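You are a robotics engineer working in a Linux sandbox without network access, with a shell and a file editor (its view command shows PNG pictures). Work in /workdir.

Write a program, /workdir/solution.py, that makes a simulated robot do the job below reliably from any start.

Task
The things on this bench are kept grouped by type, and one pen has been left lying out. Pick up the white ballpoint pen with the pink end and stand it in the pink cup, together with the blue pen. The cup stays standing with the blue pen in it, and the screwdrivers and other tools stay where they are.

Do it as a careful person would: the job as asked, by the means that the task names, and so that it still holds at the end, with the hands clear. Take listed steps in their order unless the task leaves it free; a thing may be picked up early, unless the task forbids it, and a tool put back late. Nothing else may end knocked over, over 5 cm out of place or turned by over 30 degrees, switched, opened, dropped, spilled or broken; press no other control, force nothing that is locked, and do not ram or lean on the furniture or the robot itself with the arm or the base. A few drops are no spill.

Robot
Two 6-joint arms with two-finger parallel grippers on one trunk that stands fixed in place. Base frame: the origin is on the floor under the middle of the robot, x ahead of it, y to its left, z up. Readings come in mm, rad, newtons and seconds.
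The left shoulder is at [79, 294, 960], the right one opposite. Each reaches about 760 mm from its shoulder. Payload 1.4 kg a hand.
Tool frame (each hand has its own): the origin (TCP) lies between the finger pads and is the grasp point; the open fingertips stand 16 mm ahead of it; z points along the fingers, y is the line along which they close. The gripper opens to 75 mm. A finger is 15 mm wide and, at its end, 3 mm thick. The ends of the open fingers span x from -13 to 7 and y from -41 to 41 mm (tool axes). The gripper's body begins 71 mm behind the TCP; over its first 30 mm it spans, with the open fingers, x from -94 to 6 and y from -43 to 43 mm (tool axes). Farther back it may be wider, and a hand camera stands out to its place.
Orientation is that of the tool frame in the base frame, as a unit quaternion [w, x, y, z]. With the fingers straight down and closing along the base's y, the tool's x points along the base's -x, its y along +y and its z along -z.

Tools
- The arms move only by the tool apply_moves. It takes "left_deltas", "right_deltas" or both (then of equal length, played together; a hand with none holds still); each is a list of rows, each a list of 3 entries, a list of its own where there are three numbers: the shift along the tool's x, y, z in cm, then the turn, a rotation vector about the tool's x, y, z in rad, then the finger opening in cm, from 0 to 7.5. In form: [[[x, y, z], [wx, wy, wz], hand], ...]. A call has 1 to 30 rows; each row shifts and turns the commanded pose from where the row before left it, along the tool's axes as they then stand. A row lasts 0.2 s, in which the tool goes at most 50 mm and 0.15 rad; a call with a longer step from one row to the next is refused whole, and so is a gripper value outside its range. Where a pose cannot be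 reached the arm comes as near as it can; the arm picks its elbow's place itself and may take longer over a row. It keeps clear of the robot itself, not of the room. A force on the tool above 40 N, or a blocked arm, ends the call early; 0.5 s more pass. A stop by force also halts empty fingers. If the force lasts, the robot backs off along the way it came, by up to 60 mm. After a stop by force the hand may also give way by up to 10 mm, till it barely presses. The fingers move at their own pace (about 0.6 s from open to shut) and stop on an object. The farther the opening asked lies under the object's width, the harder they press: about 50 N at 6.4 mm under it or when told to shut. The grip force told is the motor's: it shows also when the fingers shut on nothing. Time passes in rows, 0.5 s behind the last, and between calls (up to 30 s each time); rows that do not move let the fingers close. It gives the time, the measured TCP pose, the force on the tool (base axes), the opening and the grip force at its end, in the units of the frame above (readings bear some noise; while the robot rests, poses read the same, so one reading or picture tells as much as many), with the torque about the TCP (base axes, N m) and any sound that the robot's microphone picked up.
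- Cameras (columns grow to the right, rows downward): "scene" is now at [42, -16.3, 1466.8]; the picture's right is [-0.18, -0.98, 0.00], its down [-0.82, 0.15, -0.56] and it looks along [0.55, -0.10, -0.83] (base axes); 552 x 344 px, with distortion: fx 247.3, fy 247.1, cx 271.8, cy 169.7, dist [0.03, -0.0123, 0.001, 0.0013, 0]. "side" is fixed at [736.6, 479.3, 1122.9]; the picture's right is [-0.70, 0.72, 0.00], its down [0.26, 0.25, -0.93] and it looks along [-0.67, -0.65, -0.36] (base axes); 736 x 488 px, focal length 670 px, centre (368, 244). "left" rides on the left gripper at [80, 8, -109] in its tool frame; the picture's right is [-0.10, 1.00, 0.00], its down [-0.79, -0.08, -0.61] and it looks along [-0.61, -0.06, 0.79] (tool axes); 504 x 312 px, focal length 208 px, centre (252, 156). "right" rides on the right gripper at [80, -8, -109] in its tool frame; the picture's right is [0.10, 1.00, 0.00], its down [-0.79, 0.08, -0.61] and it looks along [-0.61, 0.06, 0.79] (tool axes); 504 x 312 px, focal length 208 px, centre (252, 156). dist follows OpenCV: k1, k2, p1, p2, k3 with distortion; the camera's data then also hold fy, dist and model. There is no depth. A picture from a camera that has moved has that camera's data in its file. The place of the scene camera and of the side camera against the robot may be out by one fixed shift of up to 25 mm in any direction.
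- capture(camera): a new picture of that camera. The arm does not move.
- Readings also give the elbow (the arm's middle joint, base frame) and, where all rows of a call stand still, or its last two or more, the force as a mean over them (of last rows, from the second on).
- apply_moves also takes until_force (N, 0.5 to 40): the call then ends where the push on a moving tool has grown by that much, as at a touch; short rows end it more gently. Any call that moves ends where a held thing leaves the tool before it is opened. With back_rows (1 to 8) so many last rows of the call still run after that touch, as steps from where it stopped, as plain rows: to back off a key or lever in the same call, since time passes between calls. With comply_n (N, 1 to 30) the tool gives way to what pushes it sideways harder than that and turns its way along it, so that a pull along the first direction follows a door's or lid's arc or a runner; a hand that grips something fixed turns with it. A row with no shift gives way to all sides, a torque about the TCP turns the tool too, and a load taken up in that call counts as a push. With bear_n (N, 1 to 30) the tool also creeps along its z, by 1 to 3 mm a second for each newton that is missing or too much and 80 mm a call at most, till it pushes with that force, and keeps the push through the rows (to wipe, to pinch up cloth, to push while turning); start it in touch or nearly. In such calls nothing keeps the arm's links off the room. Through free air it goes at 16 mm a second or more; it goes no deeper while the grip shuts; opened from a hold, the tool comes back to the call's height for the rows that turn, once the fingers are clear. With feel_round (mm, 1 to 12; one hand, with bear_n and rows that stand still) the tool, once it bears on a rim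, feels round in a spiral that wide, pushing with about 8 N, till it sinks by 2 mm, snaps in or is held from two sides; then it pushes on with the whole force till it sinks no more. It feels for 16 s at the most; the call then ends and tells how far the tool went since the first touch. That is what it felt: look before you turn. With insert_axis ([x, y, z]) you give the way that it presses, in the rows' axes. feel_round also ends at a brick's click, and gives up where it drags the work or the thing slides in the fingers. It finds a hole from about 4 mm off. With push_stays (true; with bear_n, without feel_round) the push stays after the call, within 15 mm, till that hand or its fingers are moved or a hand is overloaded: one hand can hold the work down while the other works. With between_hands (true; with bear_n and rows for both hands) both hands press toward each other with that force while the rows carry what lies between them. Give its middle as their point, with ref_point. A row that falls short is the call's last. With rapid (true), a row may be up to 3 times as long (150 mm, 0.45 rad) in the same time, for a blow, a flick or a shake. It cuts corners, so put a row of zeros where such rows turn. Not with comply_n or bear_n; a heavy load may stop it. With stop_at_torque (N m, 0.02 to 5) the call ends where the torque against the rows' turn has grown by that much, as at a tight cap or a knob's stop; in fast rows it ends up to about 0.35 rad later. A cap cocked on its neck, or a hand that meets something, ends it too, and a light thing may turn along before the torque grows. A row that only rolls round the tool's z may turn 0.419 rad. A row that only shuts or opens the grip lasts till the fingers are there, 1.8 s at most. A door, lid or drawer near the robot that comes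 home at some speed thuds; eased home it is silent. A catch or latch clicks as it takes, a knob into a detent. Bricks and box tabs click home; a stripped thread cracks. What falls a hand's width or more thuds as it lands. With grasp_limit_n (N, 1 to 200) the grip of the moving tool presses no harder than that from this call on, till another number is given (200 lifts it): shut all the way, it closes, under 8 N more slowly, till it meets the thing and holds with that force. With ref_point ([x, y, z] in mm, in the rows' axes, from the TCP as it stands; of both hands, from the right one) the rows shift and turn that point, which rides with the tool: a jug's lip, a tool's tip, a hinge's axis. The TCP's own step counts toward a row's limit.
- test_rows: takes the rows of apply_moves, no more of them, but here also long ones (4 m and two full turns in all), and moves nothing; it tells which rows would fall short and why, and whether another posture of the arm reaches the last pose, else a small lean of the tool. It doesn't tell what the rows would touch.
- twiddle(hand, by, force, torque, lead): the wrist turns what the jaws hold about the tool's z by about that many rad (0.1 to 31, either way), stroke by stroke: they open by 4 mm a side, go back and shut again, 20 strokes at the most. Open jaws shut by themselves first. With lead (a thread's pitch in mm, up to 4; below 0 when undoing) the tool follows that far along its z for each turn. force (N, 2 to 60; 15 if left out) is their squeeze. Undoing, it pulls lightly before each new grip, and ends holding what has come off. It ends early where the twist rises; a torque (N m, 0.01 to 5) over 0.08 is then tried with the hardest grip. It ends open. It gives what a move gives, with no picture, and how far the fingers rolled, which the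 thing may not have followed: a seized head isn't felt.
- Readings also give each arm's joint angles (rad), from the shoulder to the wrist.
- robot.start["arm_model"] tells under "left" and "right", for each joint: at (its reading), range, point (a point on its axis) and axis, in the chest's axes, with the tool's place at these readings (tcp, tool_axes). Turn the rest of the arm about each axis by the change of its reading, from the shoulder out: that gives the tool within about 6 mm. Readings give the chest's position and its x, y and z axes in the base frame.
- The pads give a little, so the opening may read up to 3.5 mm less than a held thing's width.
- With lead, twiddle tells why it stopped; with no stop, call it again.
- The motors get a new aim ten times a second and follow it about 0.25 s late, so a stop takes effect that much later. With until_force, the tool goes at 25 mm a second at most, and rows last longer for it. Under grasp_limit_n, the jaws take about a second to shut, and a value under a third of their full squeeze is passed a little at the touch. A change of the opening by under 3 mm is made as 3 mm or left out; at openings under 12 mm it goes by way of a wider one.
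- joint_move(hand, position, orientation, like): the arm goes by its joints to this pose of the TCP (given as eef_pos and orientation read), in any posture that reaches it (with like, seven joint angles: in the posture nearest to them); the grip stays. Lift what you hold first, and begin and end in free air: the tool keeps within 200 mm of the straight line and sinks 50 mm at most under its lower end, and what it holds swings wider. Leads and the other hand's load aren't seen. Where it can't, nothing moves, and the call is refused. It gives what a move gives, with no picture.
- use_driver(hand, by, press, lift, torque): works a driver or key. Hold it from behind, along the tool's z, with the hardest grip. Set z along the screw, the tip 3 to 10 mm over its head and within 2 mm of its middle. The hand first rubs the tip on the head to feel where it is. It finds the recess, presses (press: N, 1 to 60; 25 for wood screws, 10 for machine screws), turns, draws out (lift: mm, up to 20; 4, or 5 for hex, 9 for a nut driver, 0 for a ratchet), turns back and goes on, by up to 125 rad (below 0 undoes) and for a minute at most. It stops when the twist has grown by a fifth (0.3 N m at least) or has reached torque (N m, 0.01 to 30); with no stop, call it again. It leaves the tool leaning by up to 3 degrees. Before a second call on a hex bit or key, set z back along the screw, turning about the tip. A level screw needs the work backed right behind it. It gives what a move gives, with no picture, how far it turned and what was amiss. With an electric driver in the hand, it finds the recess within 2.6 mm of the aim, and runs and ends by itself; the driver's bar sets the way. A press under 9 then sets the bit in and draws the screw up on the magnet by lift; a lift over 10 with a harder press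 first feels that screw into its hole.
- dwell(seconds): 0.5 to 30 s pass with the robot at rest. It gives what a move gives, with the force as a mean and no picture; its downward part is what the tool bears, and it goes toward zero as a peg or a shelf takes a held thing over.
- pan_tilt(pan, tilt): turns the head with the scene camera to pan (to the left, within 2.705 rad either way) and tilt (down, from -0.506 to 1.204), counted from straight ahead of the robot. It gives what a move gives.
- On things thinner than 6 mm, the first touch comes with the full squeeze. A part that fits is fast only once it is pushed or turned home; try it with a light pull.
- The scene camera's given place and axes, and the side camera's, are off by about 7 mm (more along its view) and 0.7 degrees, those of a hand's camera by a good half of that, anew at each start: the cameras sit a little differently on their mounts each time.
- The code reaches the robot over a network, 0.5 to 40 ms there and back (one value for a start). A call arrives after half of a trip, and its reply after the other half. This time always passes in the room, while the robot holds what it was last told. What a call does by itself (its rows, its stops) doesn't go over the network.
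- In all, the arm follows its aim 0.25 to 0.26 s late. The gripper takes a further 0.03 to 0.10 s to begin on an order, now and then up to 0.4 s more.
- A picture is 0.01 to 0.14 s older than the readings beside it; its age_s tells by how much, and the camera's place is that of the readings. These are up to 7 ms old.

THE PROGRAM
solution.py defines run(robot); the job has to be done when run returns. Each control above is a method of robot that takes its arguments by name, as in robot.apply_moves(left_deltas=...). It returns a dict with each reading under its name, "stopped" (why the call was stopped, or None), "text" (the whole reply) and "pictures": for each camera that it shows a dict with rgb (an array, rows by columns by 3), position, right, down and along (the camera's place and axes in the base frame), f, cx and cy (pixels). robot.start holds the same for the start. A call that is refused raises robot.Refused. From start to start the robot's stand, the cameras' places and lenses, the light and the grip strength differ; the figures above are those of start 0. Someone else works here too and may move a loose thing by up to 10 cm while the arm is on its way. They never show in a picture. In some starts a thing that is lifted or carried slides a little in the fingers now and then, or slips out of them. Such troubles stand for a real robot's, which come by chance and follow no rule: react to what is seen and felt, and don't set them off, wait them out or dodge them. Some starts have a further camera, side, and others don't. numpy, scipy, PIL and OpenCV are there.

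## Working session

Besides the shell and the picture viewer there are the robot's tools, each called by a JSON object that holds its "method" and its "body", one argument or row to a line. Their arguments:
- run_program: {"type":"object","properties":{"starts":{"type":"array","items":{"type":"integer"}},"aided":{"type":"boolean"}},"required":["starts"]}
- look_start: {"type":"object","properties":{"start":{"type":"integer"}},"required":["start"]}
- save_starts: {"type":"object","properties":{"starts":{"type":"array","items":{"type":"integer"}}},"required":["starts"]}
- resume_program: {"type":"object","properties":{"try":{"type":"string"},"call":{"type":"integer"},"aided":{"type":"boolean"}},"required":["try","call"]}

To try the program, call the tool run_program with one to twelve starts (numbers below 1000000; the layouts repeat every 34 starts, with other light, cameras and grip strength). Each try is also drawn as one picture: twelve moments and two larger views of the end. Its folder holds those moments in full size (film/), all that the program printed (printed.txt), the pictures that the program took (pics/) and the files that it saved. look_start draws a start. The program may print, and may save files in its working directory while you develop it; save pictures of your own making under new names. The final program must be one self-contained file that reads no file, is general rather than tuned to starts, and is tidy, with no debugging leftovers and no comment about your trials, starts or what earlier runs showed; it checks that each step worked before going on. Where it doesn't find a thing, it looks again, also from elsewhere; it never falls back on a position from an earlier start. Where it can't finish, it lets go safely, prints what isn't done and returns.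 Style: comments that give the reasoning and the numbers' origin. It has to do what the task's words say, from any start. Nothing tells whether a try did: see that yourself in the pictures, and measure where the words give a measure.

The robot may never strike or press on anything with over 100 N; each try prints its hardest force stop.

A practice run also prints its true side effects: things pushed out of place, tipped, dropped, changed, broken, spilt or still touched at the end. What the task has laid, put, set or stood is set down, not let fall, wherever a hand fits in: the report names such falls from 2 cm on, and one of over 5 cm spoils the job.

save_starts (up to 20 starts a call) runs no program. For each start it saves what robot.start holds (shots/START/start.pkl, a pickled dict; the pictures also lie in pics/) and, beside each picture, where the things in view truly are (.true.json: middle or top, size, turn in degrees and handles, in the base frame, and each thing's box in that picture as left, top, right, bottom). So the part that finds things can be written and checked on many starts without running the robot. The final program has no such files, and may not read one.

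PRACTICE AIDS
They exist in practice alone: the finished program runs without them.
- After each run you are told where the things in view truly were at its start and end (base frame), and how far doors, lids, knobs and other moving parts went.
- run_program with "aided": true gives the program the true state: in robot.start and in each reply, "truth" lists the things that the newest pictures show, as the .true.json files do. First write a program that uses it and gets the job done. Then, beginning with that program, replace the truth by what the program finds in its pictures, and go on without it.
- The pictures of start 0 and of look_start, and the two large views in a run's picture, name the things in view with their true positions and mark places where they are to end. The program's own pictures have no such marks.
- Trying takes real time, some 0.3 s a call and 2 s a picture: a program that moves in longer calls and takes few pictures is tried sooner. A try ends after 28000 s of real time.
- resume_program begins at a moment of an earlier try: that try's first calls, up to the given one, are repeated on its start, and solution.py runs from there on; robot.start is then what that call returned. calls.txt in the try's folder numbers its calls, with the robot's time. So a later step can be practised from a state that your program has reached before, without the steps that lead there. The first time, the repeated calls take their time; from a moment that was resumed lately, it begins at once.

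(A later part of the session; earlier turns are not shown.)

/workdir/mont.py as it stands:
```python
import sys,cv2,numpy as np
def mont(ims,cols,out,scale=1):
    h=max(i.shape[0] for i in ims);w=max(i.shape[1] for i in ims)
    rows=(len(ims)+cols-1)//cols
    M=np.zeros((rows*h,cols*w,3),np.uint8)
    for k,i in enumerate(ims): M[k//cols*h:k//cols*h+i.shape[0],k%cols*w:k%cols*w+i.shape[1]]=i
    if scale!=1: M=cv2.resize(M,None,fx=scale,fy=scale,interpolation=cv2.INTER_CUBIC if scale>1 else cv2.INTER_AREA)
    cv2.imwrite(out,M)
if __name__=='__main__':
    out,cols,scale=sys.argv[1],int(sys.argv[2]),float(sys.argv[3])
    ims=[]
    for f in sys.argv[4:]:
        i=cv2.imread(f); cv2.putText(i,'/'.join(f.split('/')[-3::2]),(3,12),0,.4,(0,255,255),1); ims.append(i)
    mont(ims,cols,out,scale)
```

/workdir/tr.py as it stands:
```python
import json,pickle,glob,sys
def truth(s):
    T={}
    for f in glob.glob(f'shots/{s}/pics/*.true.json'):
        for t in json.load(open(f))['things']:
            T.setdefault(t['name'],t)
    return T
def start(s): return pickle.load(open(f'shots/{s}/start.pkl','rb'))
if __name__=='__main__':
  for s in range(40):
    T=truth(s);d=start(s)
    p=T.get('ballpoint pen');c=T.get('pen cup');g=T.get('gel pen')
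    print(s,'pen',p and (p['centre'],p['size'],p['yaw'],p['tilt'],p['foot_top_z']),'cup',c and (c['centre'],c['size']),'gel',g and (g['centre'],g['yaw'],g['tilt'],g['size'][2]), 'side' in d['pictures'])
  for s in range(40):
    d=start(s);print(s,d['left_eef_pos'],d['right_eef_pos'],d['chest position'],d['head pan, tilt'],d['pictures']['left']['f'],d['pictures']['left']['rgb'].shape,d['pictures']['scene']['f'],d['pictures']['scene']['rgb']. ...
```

{"method": "run_program", "body": {
  "starts": [2],
  "aided": true
}}

```text
start 2: the program ran to its end; ended at 11 s after 20 calls; force stops 0; side effects: none; picture: runs/005_start2/film.png
truly, at the start (base frame, mm): ballpoint pen middle [301.0, -57.0, 768.0], turned -90.0 degrees; cup top [360.0, 100.0, 764.0], turned -90.0 degrees; gel pen middle [354.0, 113.0, 815.0], turned -96.0 degrees; ribbon cable middle [339.0, -133.0, 774.0], turned -99.0 degrees; phone battery middle [344.0, -136.0, 773.0], turned -99.0 degrees; speaker module middle [282.0, -126.0, 771.0], turned -99.0 degrees; opened phone middle [351.0, -137.0, 772.0], turned -99.0 degrees; repair mat middle [351.0, -124.0, 761.0], turned -88.0 degrees; board cover middle [406.0, -146.0, 779.0], turned -99.0 degrees; pen cup middle [360.0, 100.0, 790.0], turned -90.0 degrees; near clamp screw middle [286.0, 193.0, 772.0], turned to -0.0 degrees (shut -3240.0, open 3240.0); near holder jaw middle [334.0, 200.0, 776.0], slid to 0.0 (shut -18.0, open 18.0); glue tube middle [503.0, -105.0, 867.0], turned -90.0 degrees; phone back cover middle [412.0, -94.0, 767.0], turned -87.0 degrees; cross screwdriver middle [503.0, -168.0, 849.0], turned -90.0 degrees; precision screwdriver middle [376.0, -231.0, 768.0], turned -90.0 degrees
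truly, at the end (base frame, mm): ballpoint pen middle [301.0, -57.0, 768.0], turned -90.0 degrees; cup top [360.0, 100.0, 764.0], turned -90.0 degrees; ribbon cable middle [339.0, -133.0, 774.0], turned -99.0 degrees; phone battery middle [344.0, -136.0, 773.0], turned -99.0 degrees; speaker module middle [282.0, -126.0, 771.0], turned -99.0 degrees; repair mat middle [351.0, -124.0, 761.0], turned -88.0 degrees; opened phone middle [351.0, -137.0, 772.0], turned -99.0 degrees; sim tray middle [415.0, -71.0, 765.0], turned -104.0 degrees; phone back cover middle [412.0, -94.0, 767.0], turned -87.0 degrees; gel pen middle [354.0, 113.0, 815.0], turned -96.0 degrees; foam scrap middle [397.0, 48.0, 761.0], turned -90.0 degrees; board cover middle [406.0, -146.0, 779.0], turned -99.0 degrees; tape scrap middle [319.0, 77.0, 760.0], turned -90.0 degrees; pen cup middle [360.0, 100.0, 790.0], turned -90.0 degrees; dropper cap middle [448.0, 57.0, 809.0], turned -90.0 degrees; pry tool middle [498.0, -3.0, 820.0], turned -83.0 degrees
truly, parts that move: near clamp screw turns from -3240 (shut) to 3240 (open) degrees: -0 at the start, -0 to -0 on the way, -0 at the end; near holder jaw slides from -18 (shut) to 18 (open) mm: 0 at the start, 0 to 0 on the way, 0 at the end; leg of the blue tweezers turns from 0 (shut) to 4 (open) degrees: -0 at the start, -0 to -0 on the way, -0 at the end
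 with the tool turned by [-0.175, 0.192, -0.052] rad about the base axes)", 'right hand would fall short': "row 6 (row 6: the arm would meet the robot's body; short by 4.0 mm and 0.0 rad; no clear posture reaches the last pose from here; it does with the tool turned by [-0.175, 0.192, -0.052] rad about the base axes)"}
tilt 30 {'stopped': None, 'text': "right hand would fall short: row 5, 6 (row 5: the arm would meet the robot's body; short by 4.0 mm and 0.017 rad; no clear posture reaches the last pose from here; it does with the tool turned by [-0.314, 0.367, -0.192] rad about the base axes)", 'right hand would fall short': "row 5, 6 (row 5: the arm would meet the robot's body; short by 4.0 mm and 0.017 rad; no clear posture reaches the last pose from here; it does with the tool turned by [-0.314, 0.367, -0.192] rad about the base axes)"}
yaw-120 {'stopped': None, 'text': 'right hand would fall short: row 15, 16, 17, 18, 19, 20, 21, 22 (row 15: joint 6 at its end (1 is at the shoulder); short by 3.0 mm and 0.052 rad; no clear posture reaches the last pose from here)', 'right hand would fall short': 'row 15, 16, 17, 18, 19, 20, 21, 22 (row 15: joint 6 at its end (1 is at the shoulder); short by 3.0 mm and 0.052 rad; no clear posture reaches the last pose from here)'}
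go right [320. -40. 865.] [330.9 -32.9 872.2] [0.382, 0.517, 0.0, 1.948, 0.651, 0.806, 1.484] None ["right joints allow a turn about the tool's z of: [0.524, -3.665]", 'the right forearm leant on something, up to 10 N']
go left [269.  69. 985.] [268.5  70.5 988.3] [0.485, -0.349, 0.0, 2.335, 0.482, 1.131, 1.068] None ["left joints allow a turn about the tool's z of: [3.316, -0.873]", 'the right forearm leant on something, up to 5 N']
go left [287.  30. 943.] [286.3  30.2 946.6] [0.585, -0.15, 0.0, 2.379, 0.195, 1.189, 1.161] None ["left joints allow a turn about the tool's z of: [3.316, -0.873]"]
hand 70 {'stopped': None, 'text': 'every row is in reach', 'every row is in reach': ''}
hand 60 {'stopped': None, 'text': 'every row is in reach', 'every row is in reach': ''}
hand 50 {'stopped': None, 'text': 'every row is in reach', 'every row is in reach': ''}
hand 40 {'stopped': None, 'text': 'every row is in reach', 'every row is in reach': ''}
hand 30 {'stopped': None, 'text': 'every row is in reach', 'every row is in reach': ''}
go left [302.  -2. 907.] [298.    1.5 901.7] [0.648, 0.058, 0.0, 2.375, -0.002, 1.229, 1.215] None ["left joints allow a turn about the tool's z of: [3.491, -0.698]"]
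```

```bash
cd /workdir; grep 'tilt 0\|tilt 15' runs/005_start2/printed.txt | cut -c1-200; ls runs/005_start2/pics | grep png; python3 mont.py v/a.png 2 1.2 $(ls runs/005_start2/pics/*left.png | tail -3) $(ls runs/005_start2/pics/*right.png | tail -1);  python3 - <<'E'
from tr import *
A={}
for s in range(40):
    T=truth(s)
    if T['ballpoint pen']['centre'][:2]==[301,-57]: A.update(T)
for n,t in A.items():
    if 'size' in t and 'centre' in t and (t['foot_top_z'][1]>790 or 'mat' in n): print(n,t['centre'],t['size'],t['tilt'],t['foot_top_z'])
E
```

```text
tilt 0 {'stopped': None, 'text': 'every row is in reach', 'every row is in reach': ''}
tilt 15 {'stopped': None, 'text': "right hand would fall short: row 6 (row 6: the arm would meet the robot's body; short by 4.0 mm and 0.0 rad; no clear posture reaches the last pose from here; it doe
000_left.png
000_right.png
000_scene.png
000_side.png
010_left.png
012_left.png
019_left.png
020_right.png
021_side.png
gel pen [354.0, 113.0, 815.0] [10.0, 10.0, 112.0] 27 [762.0, 868.0]
repair mat [351.0, -124.0, 761.0] [326.0, 192.0, 3.0] 0 [760.0, 763.0]
pen cup [360.0, 100.0, 790.0] [51.0, 50.0, 60.0] 0 [760.0, 820.0]
glue tube [503.0, -105.0, 867.0] [77.0, 58.0, 150.0] 2 [791.0, 943.0]
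cross screwdriver [503.0, -168.0, 849.0] [14.0, 14.0, 136.0] 0 [781.0, 917.0]
flat screwdriver [509.0, -57.0, 845.0] [19.0, 19.0, 128.0] 0 [781.0, 909.0]
dropper cap [448.0, 57.0, 809.0] [14.0, 13.0, 21.0] 0 [798.0, 819.0]
glue remover bottle [448.0, 57.0, 779.0] [23.0, 23.0, 38.0] 0 [760.0, 798.0]
sim adapter box [482.0, 277.0, 776.0] [78.0, 66.0, 29.0] 0 [762.0, 791.0]
flux bottle [495.0, 63.0, 780.0] [17.0, 17.0, 40.0] 0 [760.0, 800.0]
pentalobe screwdriver [502.0, -191.0, 842.0] [19.0, 19.0, 123.0] 0 [781.0, 904.0]
tri-point screwdriver [502.0, -213.0, 842.0] [14.0, 14.0, 123.0] 0 [781.0, 904.0]
six-lobe screwdriver [532.0, -170.0, 858.0] [14.0, 14.0, 155.0] 0 [781.0, 936.0]
stubby screwdriver [505.0, -124.0, 820.0] [14.0, 14.0, 78.0] 0 [781.0, 859.0]
```

View /workdir/v/a.png

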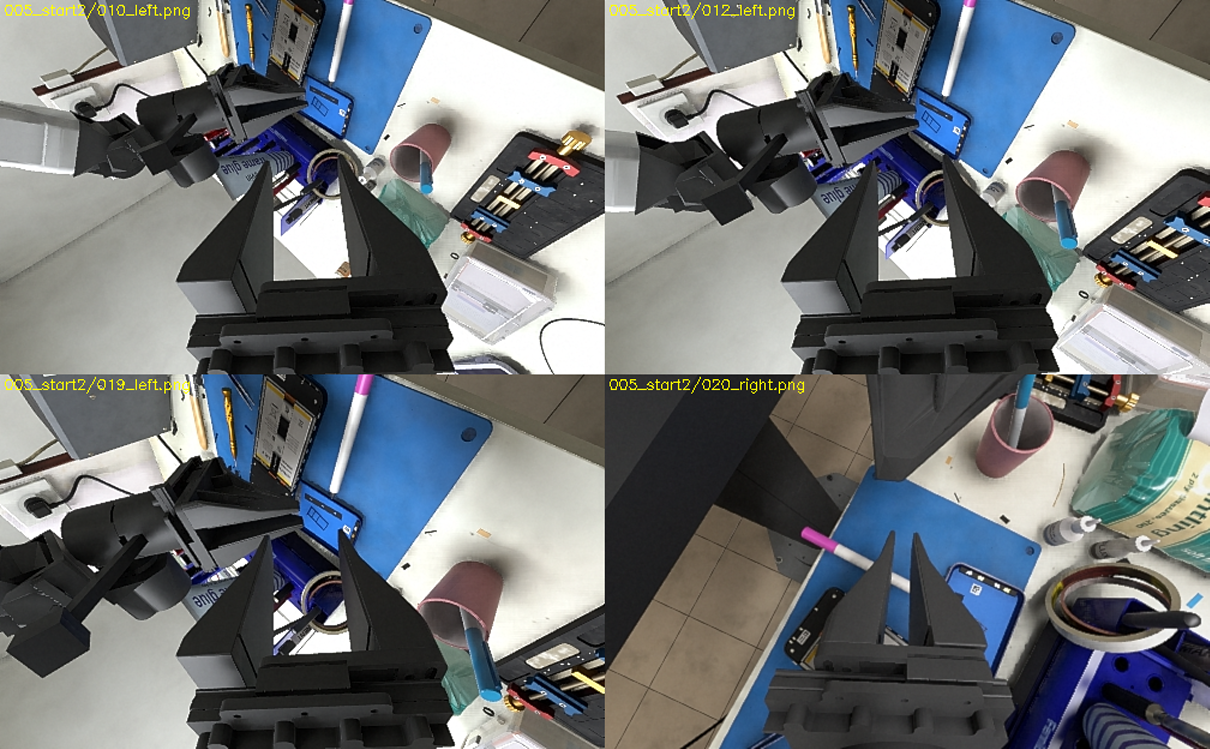

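View /workdir/runs/005_start2/film.png

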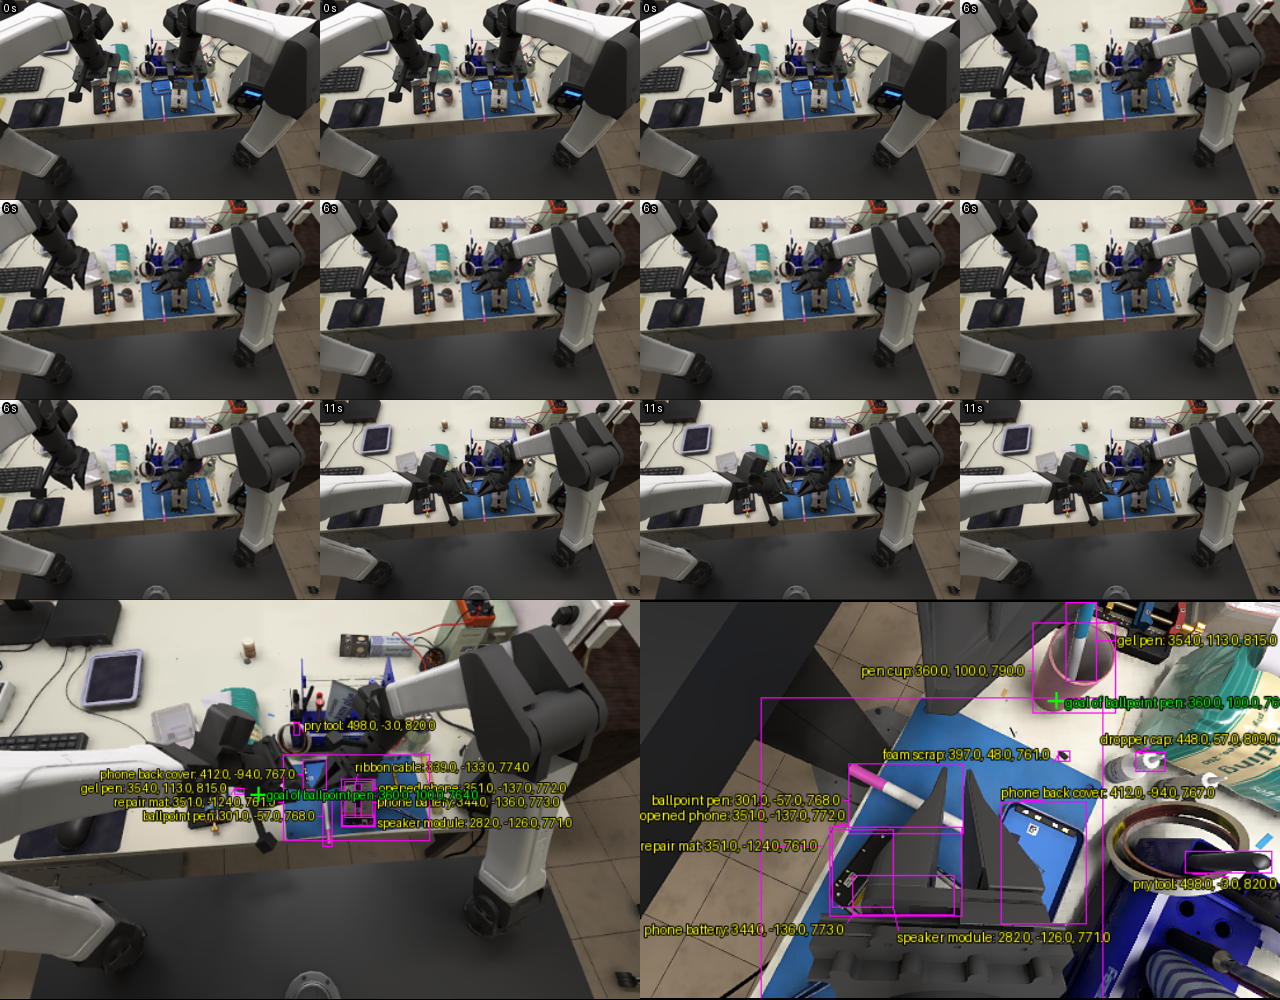

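```bash
cd /workdir; mkdir -p src; cat > src/a_vision.py <<'E'
"""Stand the white ballpoint pen in the pink cup."""
from collections import namedtuple

import cv2
import numpy as np
from scipy.spatial.transform import Rotation

# All lengths are mm.
BENCH_Z = 760.0
PEN_LENGTH = 140.0
PEN_RADIUS = 5.5
PINK_RADIUS = 5.2
PINK_LENGTH = 33.0
BARREL_END = 128.0
LYING_Z = BENCH_Z + 8
CUP_HEIGHT = 60.0
RIM_RADIUS = 25.3
MOUTH_RADIUS = 22.5
FOOT_RADIUS = 19.0
UP = np.array([0.0, 0.0, 1.0])

Pen = namedtuple("Pen", "end axis")     # middle of the pink end; unit vector from there to the tip
Edge = namedtuple("Edge", "points inside tone")


def unit(v):
    return v / (np.linalg.norm(v, axis=-1, keepdims=True) + 1e-12)


def turn(axis, degrees):
    return Rotation.from_rotvec(unit(np.asarray(axis, float)) * np.radians(degrees)).as_matrix()


def heading(degrees):
    return turn(UP, degrees)[:, 0]


def line(a, b, count):
    return np.linspace(a, b, count)


# ---------------------------------------------------------------- pictures

class View:
    """One picture with its camera, white-balanced on the bench top."""

    # The step in each tone that counts as a clear edge, with the bench's white as 1.
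    CLEAR_STEP = {"magenta": 0.07, "rose": 0.04, "white": 0.10, "dark": 0.10, "teal": 0.07}

    def __init__(self, picture):
        u, _, vt = np.linalg.svd(np.column_stack([picture[k] for k in ("right", "down", "along")]))
        self.axes = u @ vt
        self.origin = np.array(picture["position"], float)
        self.focal = picture["f"]
        self.centre = np.array([picture["cx"], picture["cy"]]) - 0.5    # pixel middles are whole
        rgb = cv2.GaussianBlur(picture["rgb"].astype(np.float32), (0, 0), 0.6)
        self.height, self.width = rgb.shape[:2]
        # The white bench fills the brightest fifth of any picture taken here.
        darkest = rgb.min(axis=2)
        low, high = np.percentile(darkest, [82, 96])
        white = np.median(rgb[(darkest >= low) & (darkest <= high)], axis=0)
        r, g, b = cv2.split(rgb / white)
        # Tones are linear in the colours, so blur does not shift their edges.
        self.tones = {"magenta": (r + b) / 2 - g, "rose": r - g, "white": r,
                      "dark": -(r + g + b) / 3, "teal": g - r}
        # Colour ratios do not change with shade; 0.04 keeps grain in black parts out of them.
        self.redness = np.log((r + 0.04) / (g + 0.04))
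        self.blueness = np.log((b + 0.04) / (g + 0.04))

    def pixel(self, points):
        p = (points - self.origin) @ self.axes
        return self.centre + self.focal * p[..., :2] / np.maximum(p[..., 2:], 1.0)

    def ray(self, pixel):
        return unit(self.axes @ np.append((pixel - self.centre) / self.focal, 1.0))

    def on_level(self, pixel, z):
        ray = self.ray(pixel)
        return self.origin + ray * (z - self.origin[2]) / min(ray[2], -0.05)

    def shows(self, pixels):
        return np.all((pixels > 2) & (pixels < [self.width - 3, self.height - 3]), axis=-1)

    @staticmethod
    def sample(image, pixels):
        grid = pixels.astype(np.float32).reshape(len(pixels), -1, 2)
        values = cv2.remap(image, grid, None, cv2.INTER_LINEAR, borderMode=cv2.BORDER_REPLICATE)
        return values.reshape(pixels.shape[:-1])

    def trace(self, edge):
        """Pixels of a model's edge and their outward normals."""
        pixels = self.pixel(edge.points)
        normals = unit(np.gradient(pixels, axis=0)[:, ::-1] * [1, -1])
        outward = np.sum(normals * (pixels - self.pixel(edge.inside)))
        return pixels, normals * np.sign(outward)

    def find_edge(self, pixels, normals, tone, reach):
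        """How far out along each normal the tone drops, and how clearly (0 to 1)."""
        offsets = np.arange(-reach - 1, reach + 1.01, 0.25)
        profile = self.sample(self.tones[tone], pixels[:, None] + offsets[:, None] * normals[:, None])
        drop = profile[:, :-8] - profile[:, 8:]      # over 2 px
        if tone == "white":                         # the barrel may be darker than the bench
            drop = np.maximum(drop, -0.7 * drop)
        offsets = offsets[4:-4]
        best = np.argmax(drop * np.exp(-0.5 * (offsets / (1.5 * reach)) ** 2), axis=1)
        peak = drop[np.arange(len(drop)), best]
        near = np.abs(offsets - offsets[best, None]) <= 1.5
        top = np.maximum(drop - 0.7 * peak[:, None], 0) * near + 1e-9 * near
        clarity = np.clip(peak / self.CLEAR_STEP[tone] - 0.25, 0, 1)
        return top @ offsets / top.sum(axis=1), clarity * self.shows(pixels)

    def agreement(self, edges, reach=1.5):
        """For each tone, the share of the model's edges that the picture confirms."""
        found = {}
        for edge in edges:
            shift, clarity = self.find_edge(*self.trace(edge), edge.tone, reach + 1)
            found.setdefault(edge.tone, []).append(clarity * (np.abs(shift) < reach))
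        return {tone: np.concatenate(parts).mean() for tone, parts in found.items()}

    def fit(self, outline, spread, reaches=(6, 4, 3, 2, 2)):
        """Parameters x that lay outline(x) on the picture's edges; x is expected within 0 +- spread."""
        tones = sorted({edge.tone for edge in outline(np.zeros(len(spread)))})
        # Blur and shading move all edges of one tone alike, by a third of a pixel or so.
        # One more parameter a tone takes that up, or it would pass for a change of distance.
        spread = np.append(spread, [0.3] * len(tones))
        count = len(spread) - len(tones)
        x = np.zeros(len(spread))
        for reach in reaches:
            edges = outline(x[:count])
            traces = [self.trace(edge) for edge in edges]
            finds = [self.find_edge(*t, edge.tone, reach) for t, edge in zip(traces, edges)]
            pixels, normals = (np.concatenate(part) for part in zip(*traces))
            shift, clarity = (np.concatenate(part) for part in zip(*finds))
            slopes = np.zeros((len(pixels), len(x)))
            for i in range(count):
                nudged = x[:count] + 0.01 * spread[i] * np.eye(count)[i]
                moved = self.pixel(np.concatenate([edge.points for edge in outline(nudged)]))
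                slopes[:, i] = np.sum((moved - pixels) * normals, axis=1) / (0.01 * spread[i])
            which = np.concatenate([[tones.index(edge.tone)] * len(edge.points) for edge in edges])
            slopes[np.arange(len(pixels)), count + which] = 1
            target = shift + slopes[:, :count] @ x[:count]
            for scale in (reach / 2, reach / 3, reach / 4):     # shed outliers by degrees
                weight = clarity / (1 + ((slopes @ x - target) / scale) ** 2) / 0.7 ** 2
                normal = slopes.T @ (weight[:, None] * slopes) + np.diag(spread ** -2.0)
                x = np.linalg.solve(normal, slopes.T @ (weight * target))
        return x[:count]

    def patches(self, mask, min_area):
        """Pixels of each connected patch of the mask, the largest first."""
        count, labels, stats, _ = cv2.connectedComponentsWithStats(mask.astype(np.uint8))
        order = 1 + np.argsort(-stats[1:count, cv2.CC_STAT_AREA])
        return [np.argwhere(labels == i)[:, ::-1].astype(float)
                for i in order[:6] if stats[i, cv2.CC_STAT_AREA] >= min_area]


# ---------------------------------------------------------------- the pen

def pen_outline(pen, eye):
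    toward = eye - pen.end
    front = unit(toward - pen.axis * (toward @ pen.axis))
    side = np.cross(pen.axis, front)

    def at(length):
        return pen.end + pen.axis * length

    def arc(length, radius, facing):
        angle = np.linspace(-0.9, 0.9, 7)[:, None]
        return at(length) + radius * (facing * np.cos(angle) * front + np.sin(angle) * side)

    # Where the flat end faces the camera, its far half makes the outline.
    end_facing = -1 if toward @ pen.axis < 0 else 1
    edges = [Edge(arc(0, PINK_RADIUS, end_facing), at(PINK_LENGTH), "magenta"),
             Edge(arc(PINK_LENGTH, PINK_RADIUS, 1), at(0), "magenta"),
             Edge(arc(BARREL_END, PEN_RADIUS, 1), at(PINK_LENGTH), "white")]
    for sign in (-1, 1):
        edges.append(Edge(line(at(3), at(PINK_LENGTH - 3), 10) + sign * PINK_RADIUS * side,
                          at(PINK_LENGTH / 2), "magenta"))
        edges.append(Edge(line(at(PINK_LENGTH + 4), at(BARREL_END - 4), 20) + sign * PEN_RADIUS * side,
                          at(PEN_LENGTH / 2), "white"))
    return edges
E
cat > dev.py <<'E'
import cv2, numpy as np
def draw(view, rgb, edges, scale=4, pad=15, marks=(), box=None, size=None):
    P=np.concatenate([view.pixel(e.points) for e in edges]+[view.pixel(np.atleast_2d(m)) for m in marks])
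    H,W=rgb.shape[:2]
    x0,y0=np.clip(P.min(0)-pad,0,[W-20,H-20]).astype(int); x1,y1=np.clip(P.max(0)+pad,[x0+20,y0+20],[W,H]).astype(int)
    if box: x0,y0,x1,y1=box
    if size: scale=min(size[0]/(x1-x0),size[1]/(y1-y0))
    im=cv2.resize(np.ascontiguousarray(rgb[y0:y1,x0:x1,::-1]),None,fx=scale,fy=scale,interpolation=cv2.INTER_CUBIC)
    for e in edges:
        for u in view.pixel(e.points):
            cv2.circle(im,tuple((((u-[x0,y0]+.5)*scale-.5)*8).astype(int).tolist()),8,(0,255,0),-1,cv2.LINE_AA,3)
    for m in marks:
        u=view.pixel(np.array(m)); cv2.drawMarker(im,tuple(((u-[x0,y0]+.5)*scale).astype(int).tolist()),(0,255,255),cv2.MARKER_CROSS,9)
    return im
E
cat > t5.py <<'E'
import sys; sys.path.insert(0,'src')
from a_vision import *
from tr import *
from mont import mont
ims=[]
for s in (0,9,11,12,14,16,20,27):
  for k in('right','left'):
    p=start(s)['pictures'][k]; v=View(p)
    im=(p['rgb'][:,:,::-1]*.5).astype(np.uint8)
    pink=(v.redness>.35)&(v.blueness>.3)&(v.tones['magenta']>.08)
    cup=(v.redness>.17)&(v.redness<.8)&(v.blueness>-.08)&(v.blueness<.3)&(v.tones['rose']>.04)
    teal=(v.redness<-.6)&(v.blueness>.05)&(v.blueness<.42)&(v.tones['teal']>.1)
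    im[pink]=(255,0,255); im[cup]=(0,255,255); im[teal]=(0,255,0)
    ims.append(im[:250])
mont(ims,4,'v/a.png',.9)
E
python3 t5.py
```

```text
(no output)
```

View /workdir/v/a.png

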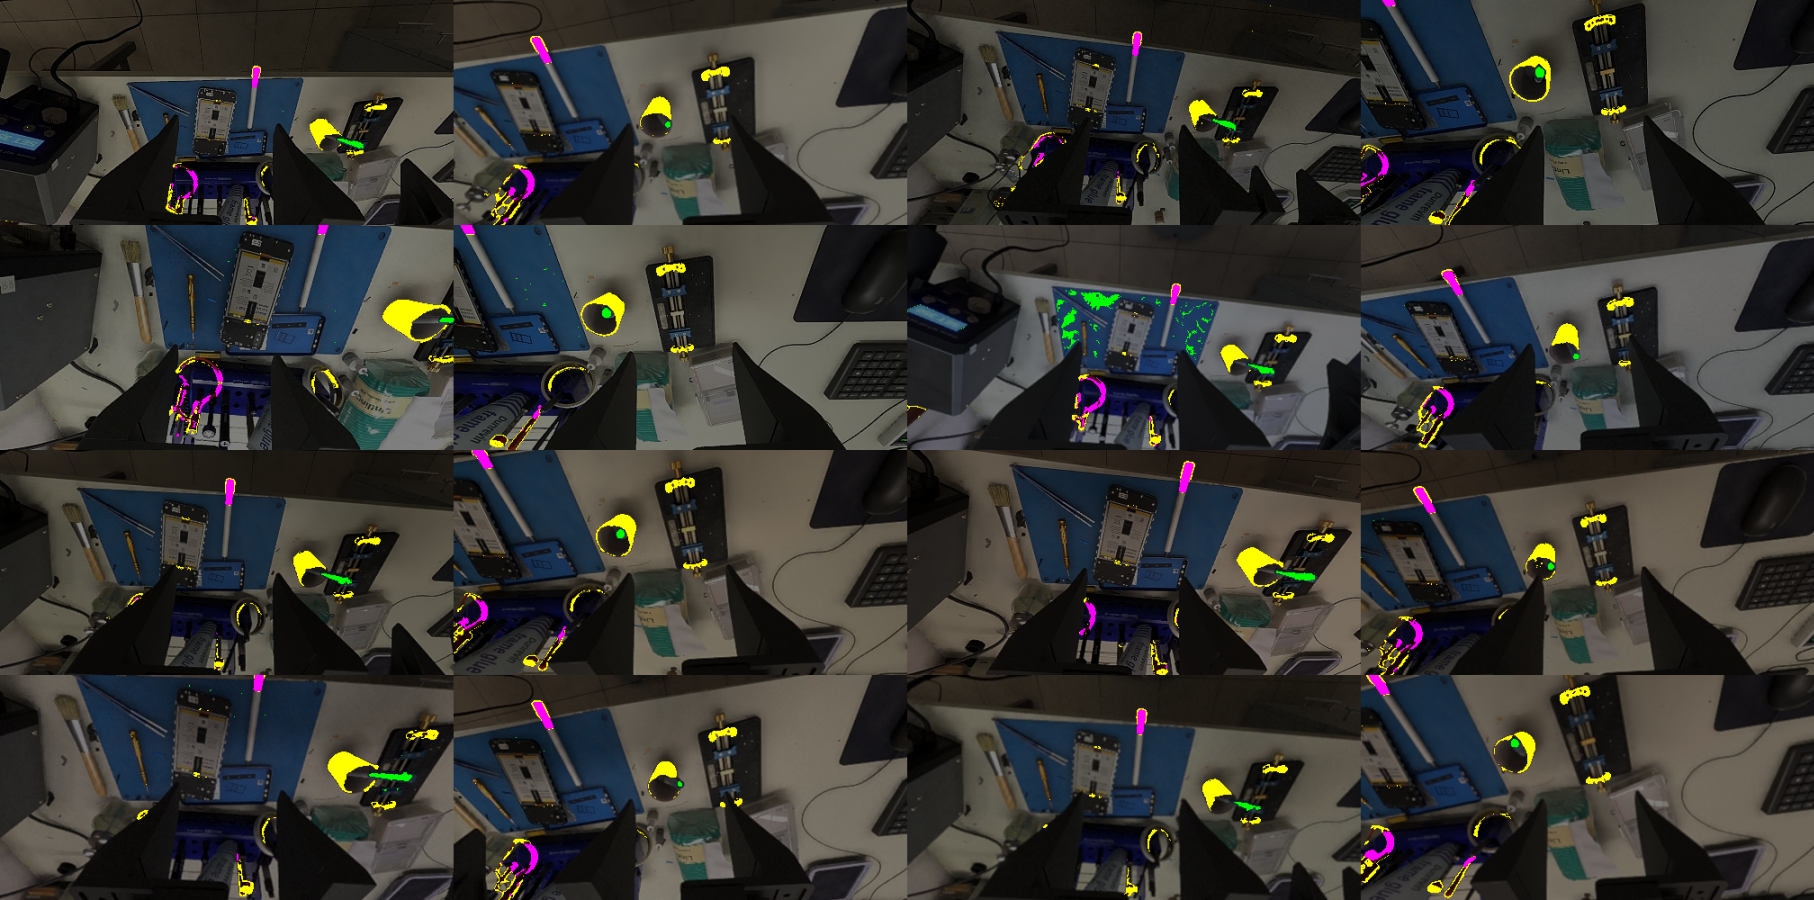

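```bash
cd /workdir; cat >> src/a_vision.py <<'E'


def fit_pen(view, guess, frame, shift_spread, turn_spread):
    """Refine a guess. The spreads (mm, degrees) hold for the pen's middle along the frame's axes."""
    middle = guess.end + guess.axis * PEN_LENGTH / 2

    def posed(x):
        axis = Rotation.from_rotvec(frame @ x[3:], degrees=True).apply(guess.axis)
        return Pen(middle + frame @ x[:3] - axis * PEN_LENGTH / 2, axis)

    return posed(view.fit(lambda x: pen_outline(posed(x), view.origin),
                          np.append(shift_spread, turn_spread)))


def pen_score(view, pen, reach=1.5):
    """0 to 1: the outline is there, pink at one end and white along the rest."""
    found = view.agreement(pen_outline(pen, view.origin), reach)
    barrel = view.pixel(pen.end + np.linspace(PINK_LENGTH + 5, BARREL_END - 5, 20)[:, None] * pen.axis)
    white = (view.sample(view.tones["white"], barrel) > 0.25) & (np.abs(view.sample(view.redness, barrel)) < 0.25)
    return found["magenta"] * (0.3 + 0.7 * found["white"]) * min(1.0, white.mean() / 0.7)


def pink_patches(view):
    return view.patches((view.redness > 0.35) & (view.blueness > 0.25) & (view.tones["magenta"] > 0.08), 8)


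def find_pen(view, place, axes, refine):
    """The best pen whose pink part is at place(pixel) of a pink patch, and its score."""
    best, best_score = None, 0.0
    for patch in pink_patches(view):
        middle = place(patch.mean(axis=0))
        guesses = [Pen(middle - axis * PINK_LENGTH / 2, axis) for axis in axes]
        guesses.sort(key=lambda pen: -pen_score(view, pen, reach=3))
        for guess in guesses[:3]:
            pen = refine(guess)
            score = pen_score(view, pen)
            if score > best_score:
                best, best_score = pen, score
    return best, best_score


def find_lying_pen(view):
    pen, score = find_pen(view, lambda pixel: view.on_level(pixel, LYING_Z),
                          [heading(a) for a in range(0, 360, 4)],
                          lambda guess: fit_pen(view, guess, np.eye(3), [15, 15, 10], [3, 3, 8]))
    return pen, score


# ---------------------------------------------------------------- the cup

def cup_outline(rim, eye, frame=np.eye(3)):
    """Edges of the cup whose rim has its middle at rim."""
    toward = (eye - rim) @ frame
    bearing = np.arctan2(toward[1], toward[0])
    # The tapered wall faces the camera within +-half of its bearing.
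    taper = (RIM_RADIUS - FOOT_RADIUS) / CUP_HEIGHT
    half = np.arccos(np.clip((RIM_RADIUS + taper * toward[2]) / np.hypot(*toward[:2]), -1, 0.99))

    def circle(radius, depth, first, last, count):
        angle = bearing + np.linspace(first, last, count)
        return rim + np.column_stack([radius * np.cos(angle), radius * np.sin(angle),
                                      np.full(count, -depth)]) @ frame.T

    middle = rim - frame[:, 2] * CUP_HEIGHT / 2
    top = circle(RIM_RADIUS, 0, half, 2 * np.pi - half, 30)
    foot = circle(FOOT_RADIUS, CUP_HEIGHT - 2, -half, half, 12)
    # The inside is grey, so the near lip makes an edge as well.
    lip = circle(MOUTH_RADIUS, 0, -half, half, 12)
    return [Edge(top, rim, "rose"), Edge(foot, middle, "rose"), Edge(lip, foot[6], "rose"),
            Edge(line(top[0], foot[-1], 12)[1:-1], middle, "rose"),
            Edge(line(top[-1], foot[0], 12)[1:-1], middle, "rose")]


def fit_cup(view, guess):
    def outline(x):
        return cup_outline(guess + x[:3], view.origin, Rotation.from_rotvec([*x[3:], 0], degrees=True).as_matrix())

    x = view.fit(outline, np.array([15, 15, 10, 3, 3.0]))
    return guess + x[:3], view.agreement(outline(x))["rose"], x


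def find_cup(view):
    """The middle of the cup's rim, and a score."""
    mask = ((view.redness > 0.17) & (view.redness < 0.8) & (view.blueness > -0.08) & (view.blueness < 0.3)
            & (view.tones["rose"] > 0.04))
    best = None, 0.0, None
    for patch in view.patches(mask, 40):
        middle = view.on_level((patch.min(axis=0) + patch.max(axis=0)) / 2, BENCH_Z + CUP_HEIGHT * 0.6)
        guesses = [middle + [dx, dy, CUP_HEIGHT * 0.4] for dx in range(-18, 19, 6) for dy in range(-18, 19, 6)]
        guess = max(guesses, key=lambda rim: view.agreement(cup_outline(rim, view.origin), 3)["rose"])
        found = fit_cup(view, guess)
        if found[1] > best[1]:
            best = found
    return best
E
cat > t6.py <<'E'
import sys,time; sys.path.insert(0,'src')
from a_vision import *
from tr import *
from mont import mont
from dev import draw
ims=[];ims2=[]
for s in range(0,12):
  T=truth(s); pc=np.array(T['ballpoint pen']['centre'])+[0,0,.5]; cc=pc+[59,157,51.5]
  for k in('right','left','scene','side'):
    p=start(s)['pictures'][k]; v=View(p); t=time.time()
    pen,sc=find_lying_pen(v); t1=time.time(); rim,cs,x=find_cup(v)
    o=f'{s} {k:5s} pen {sc:.2f}'
    if pen: 
        m=pen.end+70*pen.axis; o+=f' {(m-pc).round(0)} {pen.axis.round(2)}'; ims.append(draw(v,p['rgb'],pen_outline(pen,v.origin),size=(200,250)))
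    o+=f' cup {cs:.2f}'
    if rim is not None:
        o+=f' {(rim-cc).round(0)} {x[3:].round(1)}'; ims2.append(draw(v,p['rgb'],cup_outline(rim,v.origin,Rotation.from_rotvec([*x[3:],0],degrees=True).as_matrix()),pad=6,size=(200,200)))
        if pen: o+=f' dist {np.linalg.norm(rim-m)-np.linalg.norm(cc-pc):.1f}'
    print(o)
print(t1-t,time.time()-t1)
mont(ims[:24],8,'v/a.png');mont(ims2[:32],8,'v/b.png')
E
python3 t6.py
```

```text
0 right pen 1.00 [ -6. -19. -13.] [ 1.    0.08 -0.03] cup 0.88 [-27. -19. -10.] [-3.9  2.1] dist -5.3
0 left  pen 1.00 [8. 5. 2.] [ 1.   -0.01 -0.01] cup 0.89 [2. 4. 7.] [ 0.9 -0.9] dist -1.6
0 scene pen 1.00 [15. -5.  1.] [1.   0.   0.03] cup 0.75 [18. -1.  2.] [0.8 0.7] dist 4.5
0 side  pen 0.97 [-21. -44.  -6.] [ 0.99 -0.12 -0.08] cup 0.91 [11. -3. 21.] [-0.2  1. ] dist 55.3
1 right pen 1.00 [-9. -6. -0.] [ 1.   -0.03 -0.08] cup 0.93 [ -4. -12.  -0.] [-0.   2.2] dist -3.9
1 left  pen 1.00 [-1. 10. -3.] [ 1.    0.02 -0.02] cup 0.64 [-6. 12.  2.] [0.6 2.4] dist 2.5
1 scene pen 1.00 [ -9. -13.  -4.] [ 1.    0.01 -0.01] cup 0.71 [-12. -11.   5.] [0.7 0.2] dist 3.8
1 side  pen 0.72 [11. 11. -2.] [ 1.   -0.05  0.05] cup 0.82 [ -6. -10.  14.] [-0.3 -0.8] dist -18.1
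2 right pen 1.00 [ 6.  7. -1.] [ 1.    0.04 -0.03] cup 0.92 [-1.  4.  5.] [ 1.3 -1.9] dist -3.2
2 left  pen 1.00 [21. -1.  5.] [ 1.    0.08 -0.04] cup 0.94 [3. 5. 1.] [-1.   0.9] dist -0.9
2 scene pen 1.00 [ 0.  2. -1.] [ 1.   -0.    0.02] cup 0.77 [1. 3. 5.] [ 0.  -0.1] dist 3.5
2 side  pen 1.00 [-10.  -4.  -6.] [ 1.   -0.   -0.04] cup 0.95 [17. -3. 13.] [-0.1  0.8] dist 17.4
3 right pen 1.00 [12. 33.  0.] [ 1.    0.02 -0.06] cup 0.89 [10. 20. 30.] [ 5.  -4.3] dist -1.1
3 left  pen 1.00 [17. -3.  2.] [ 1.   -0.02  0.  ] cup 0.86 [ 8. -3.  7.] [-0.5 -2.5] dist -1.0
3 scene pen 1.00 [16. -1. -2.] [1.   0.01 0.  ] cup 0.63 [14. -1.  9.] [ 1.7 -1. ] dist 2.8
3 side  pen 0.99 [-18. -37.  -3.] [ 0.99 -0.14 -0.07] cup 0.95 [ 1.  0. 16.] [-0.1  0.8] dist 45.6
4 right pen 1.00 [16.  5.  4.] [1.   0.03 0.01] cup 0.92 [ 9.  1. 10.] [ 0.2 -4.3] dist -3.3
4 left  pen 1.00 [13. -6.  5.] [1.   0.05 0.02] cup 0.82 [ 3. -1.  5.] [-1.4 -0.2] dist 0.9
4 scene pen 1.00 [ 28. -21.  -1.] [ 1.   -0.    0.01] cup 0.72 [ 26. -17.   7.] [-0.1 -1.3] dist 5.1
4 side  pen 0.73 [  1. -38.   3.] [ 0.99 -0.12 -0.06] cup 0.95 [ 9. -9. 13.] [-0.3  0.7] dist 31.5
5 right pen 0.56 [-10. -14.  -8.] [ 1.   -0.05 -0.01] cup 0.93 [ -3. -19.  -4.] [-0.7  3.6] dist -0.5
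5 left  pen 0.37 [ 283. -145.   -8.] [-0.22 -0.97 -0.12] cup 0.96 [-14.  -3.  12.] [-0.6  2.3] dist 214.2
5 scene pen 1.00 [-10.  -3.   4.] [1.   0.01 0.02] cup 0.83 [-7.  2.  5.] [-0.8  1.2] dist 5.4
5 side  pen 0.67 [19. 43.  6.] [ 1.   -0.06  0.05] cup 0.65 [25. 62.  1.] [-5.6  2.1] dist 17.3
6 right pen 1.00 [-1.  5.  3.] [ 1.   -0.02 -0.05] cup 0.93 [ 2. -1.  5.] [0.4 0.3] dist -3.5
6 left  pen 1.00 [ -9. -12.   5.] [ 1.   -0.04  0.  ] cup 0.81 [ -5. -11.   3.] [-1.9  0.6] dist 1.4
6 scene pen 1.00 [ 7. 16.  1.] [1.   0.01 0.03] cup 0.84 [ 1. 19. 16.] [ 0.6 -0.2] dist 6.4
6 side  pen 0.51 [ 8. 26.  8.] [ 1.   -0.02  0.03] cup 0.78 [ 1.  9. 17.] [ 1.2 -0.7] dist -15.0
7 right pen 0.83 [ 351. -167.   -1.] [ 0.96 -0.2  -0.18] cup 0.94 [-8.  2.  6.] [ 0.2 -2.1] dist 271.7
7 left  pen 1.00 [ 1. -7.  3.] [ 1.   -0.05 -0.04] cup 0.86 [ 3. -9.  4.] [ 0.1 -0.1] dist -1.1
7 scene pen 1.00 [ 0.  9. -3.] [ 1. -0.  0.] cup 0.85 [ 2. 11.  0.] [0.5 0.4] dist 3.2
7 side  pen 0.45 [ 4. 13.  8.] [1.   0.01 0.01] cup 0.88 [-1. -1. 12.] [ 0.3 -0.2] dist -12.4
8 right pen 1.00 [ 3. -8. -2.] [ 1.   -0.06  0.  ] cup 0.85 [  7. -14.   3.] [-0.5  1.3] dist -2.1
8 left  pen 1.00 [  3. -16.   7.] [1.   0.04 0.01] cup 0.78 [ -2. -10.   3.] [-2.9  1.2] dist 2.8
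8 scene pen 1.00 [-3.  0. -1.] [1.   0.   0.01] cup 0.83 [-10.   2.  14.] [ 1.1 -1.5] dist 4.1
8 side  pen 0.97 [ -4. -13.   3.] [ 0.99 -0.11 -0.07] cup 0.93 [-2.  1. 10.] [-0.2  0.9] dist 14.5
9 right pen 1.00 [ -4. -25. -13.] [ 1.   -0.04 -0.06] cup 0.85 [ -1. -29. -14.] [-2.8  3.1] dist -2.8
9 left  pen 0.41 [ 309. -141.    9.] [-0.27 -0.96  0.05] cup 0.94 [-5. -1. 19.] [-1.8 -0.2] dist 220.0
9 scene pen 1.00 [ 4.  2. -3.] [ 1. -0. -0.] cup 0.76 [0. 3. 6.] [ 0.9 -0.9] dist 3.3
9 side  pen 0.97 [-23. -16.  -7.] [ 1.   -0.04 -0.04] cup 0.93 [11.  9. 16.] [-0.5  0.7] dist 42.1
10 right pen 1.00 [ 9.  9. -1.] [1.   0.05 0.01] cup 0.91 [-1.  5.  9.] [ 2.2 -2.6] dist -3.2
10 left  pen 1.00 [-1.  0. -8.] [ 1.    0.03 -0.01] cup 0.93 [-7.  5. -4.] [-0.2  1.6] dist 3.9
10 scene pen 1.00 [-2.  2. -2.] [1.   0.   0.02] cup 0.46 [-7.  4.  9.] [0.5 0.1] dist 4.5
10 side  pen 0.75 [10. 26.  5.] [ 1.   -0.05  0.04] cup 0.82 [-1.  7. 16.] [ 1.9 -1.4] dist -17.2
11 right pen 0.44 [ 391. -115.   -3.] [ 0.91  0.4  -0.07] cup 0.95 [ 2.  6. 15.] [ 2.  -5.7] dist 262.2
11 left  pen 0.34 [ 284. -173.    2.] [-0.33 -0.95  0.01] cup 0.95 [-8. -1. 11.] [ 0.1 -1.3] dist 232.0
11 scene pen 1.00 [ 20. -11.   1.] [1.   0.   0.02] cup 0.69 [18. -7.  7.] [-0.5 -0.8] dist 5.0
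11 side  pen 0.59 [17.  9. 10.] [ 1.   -0.04  0.03] cup 0.91 [11. -5. 18.] [ 1.1 -0.5] dist -11.3
0.531618595123291 0.17314863204956055
```

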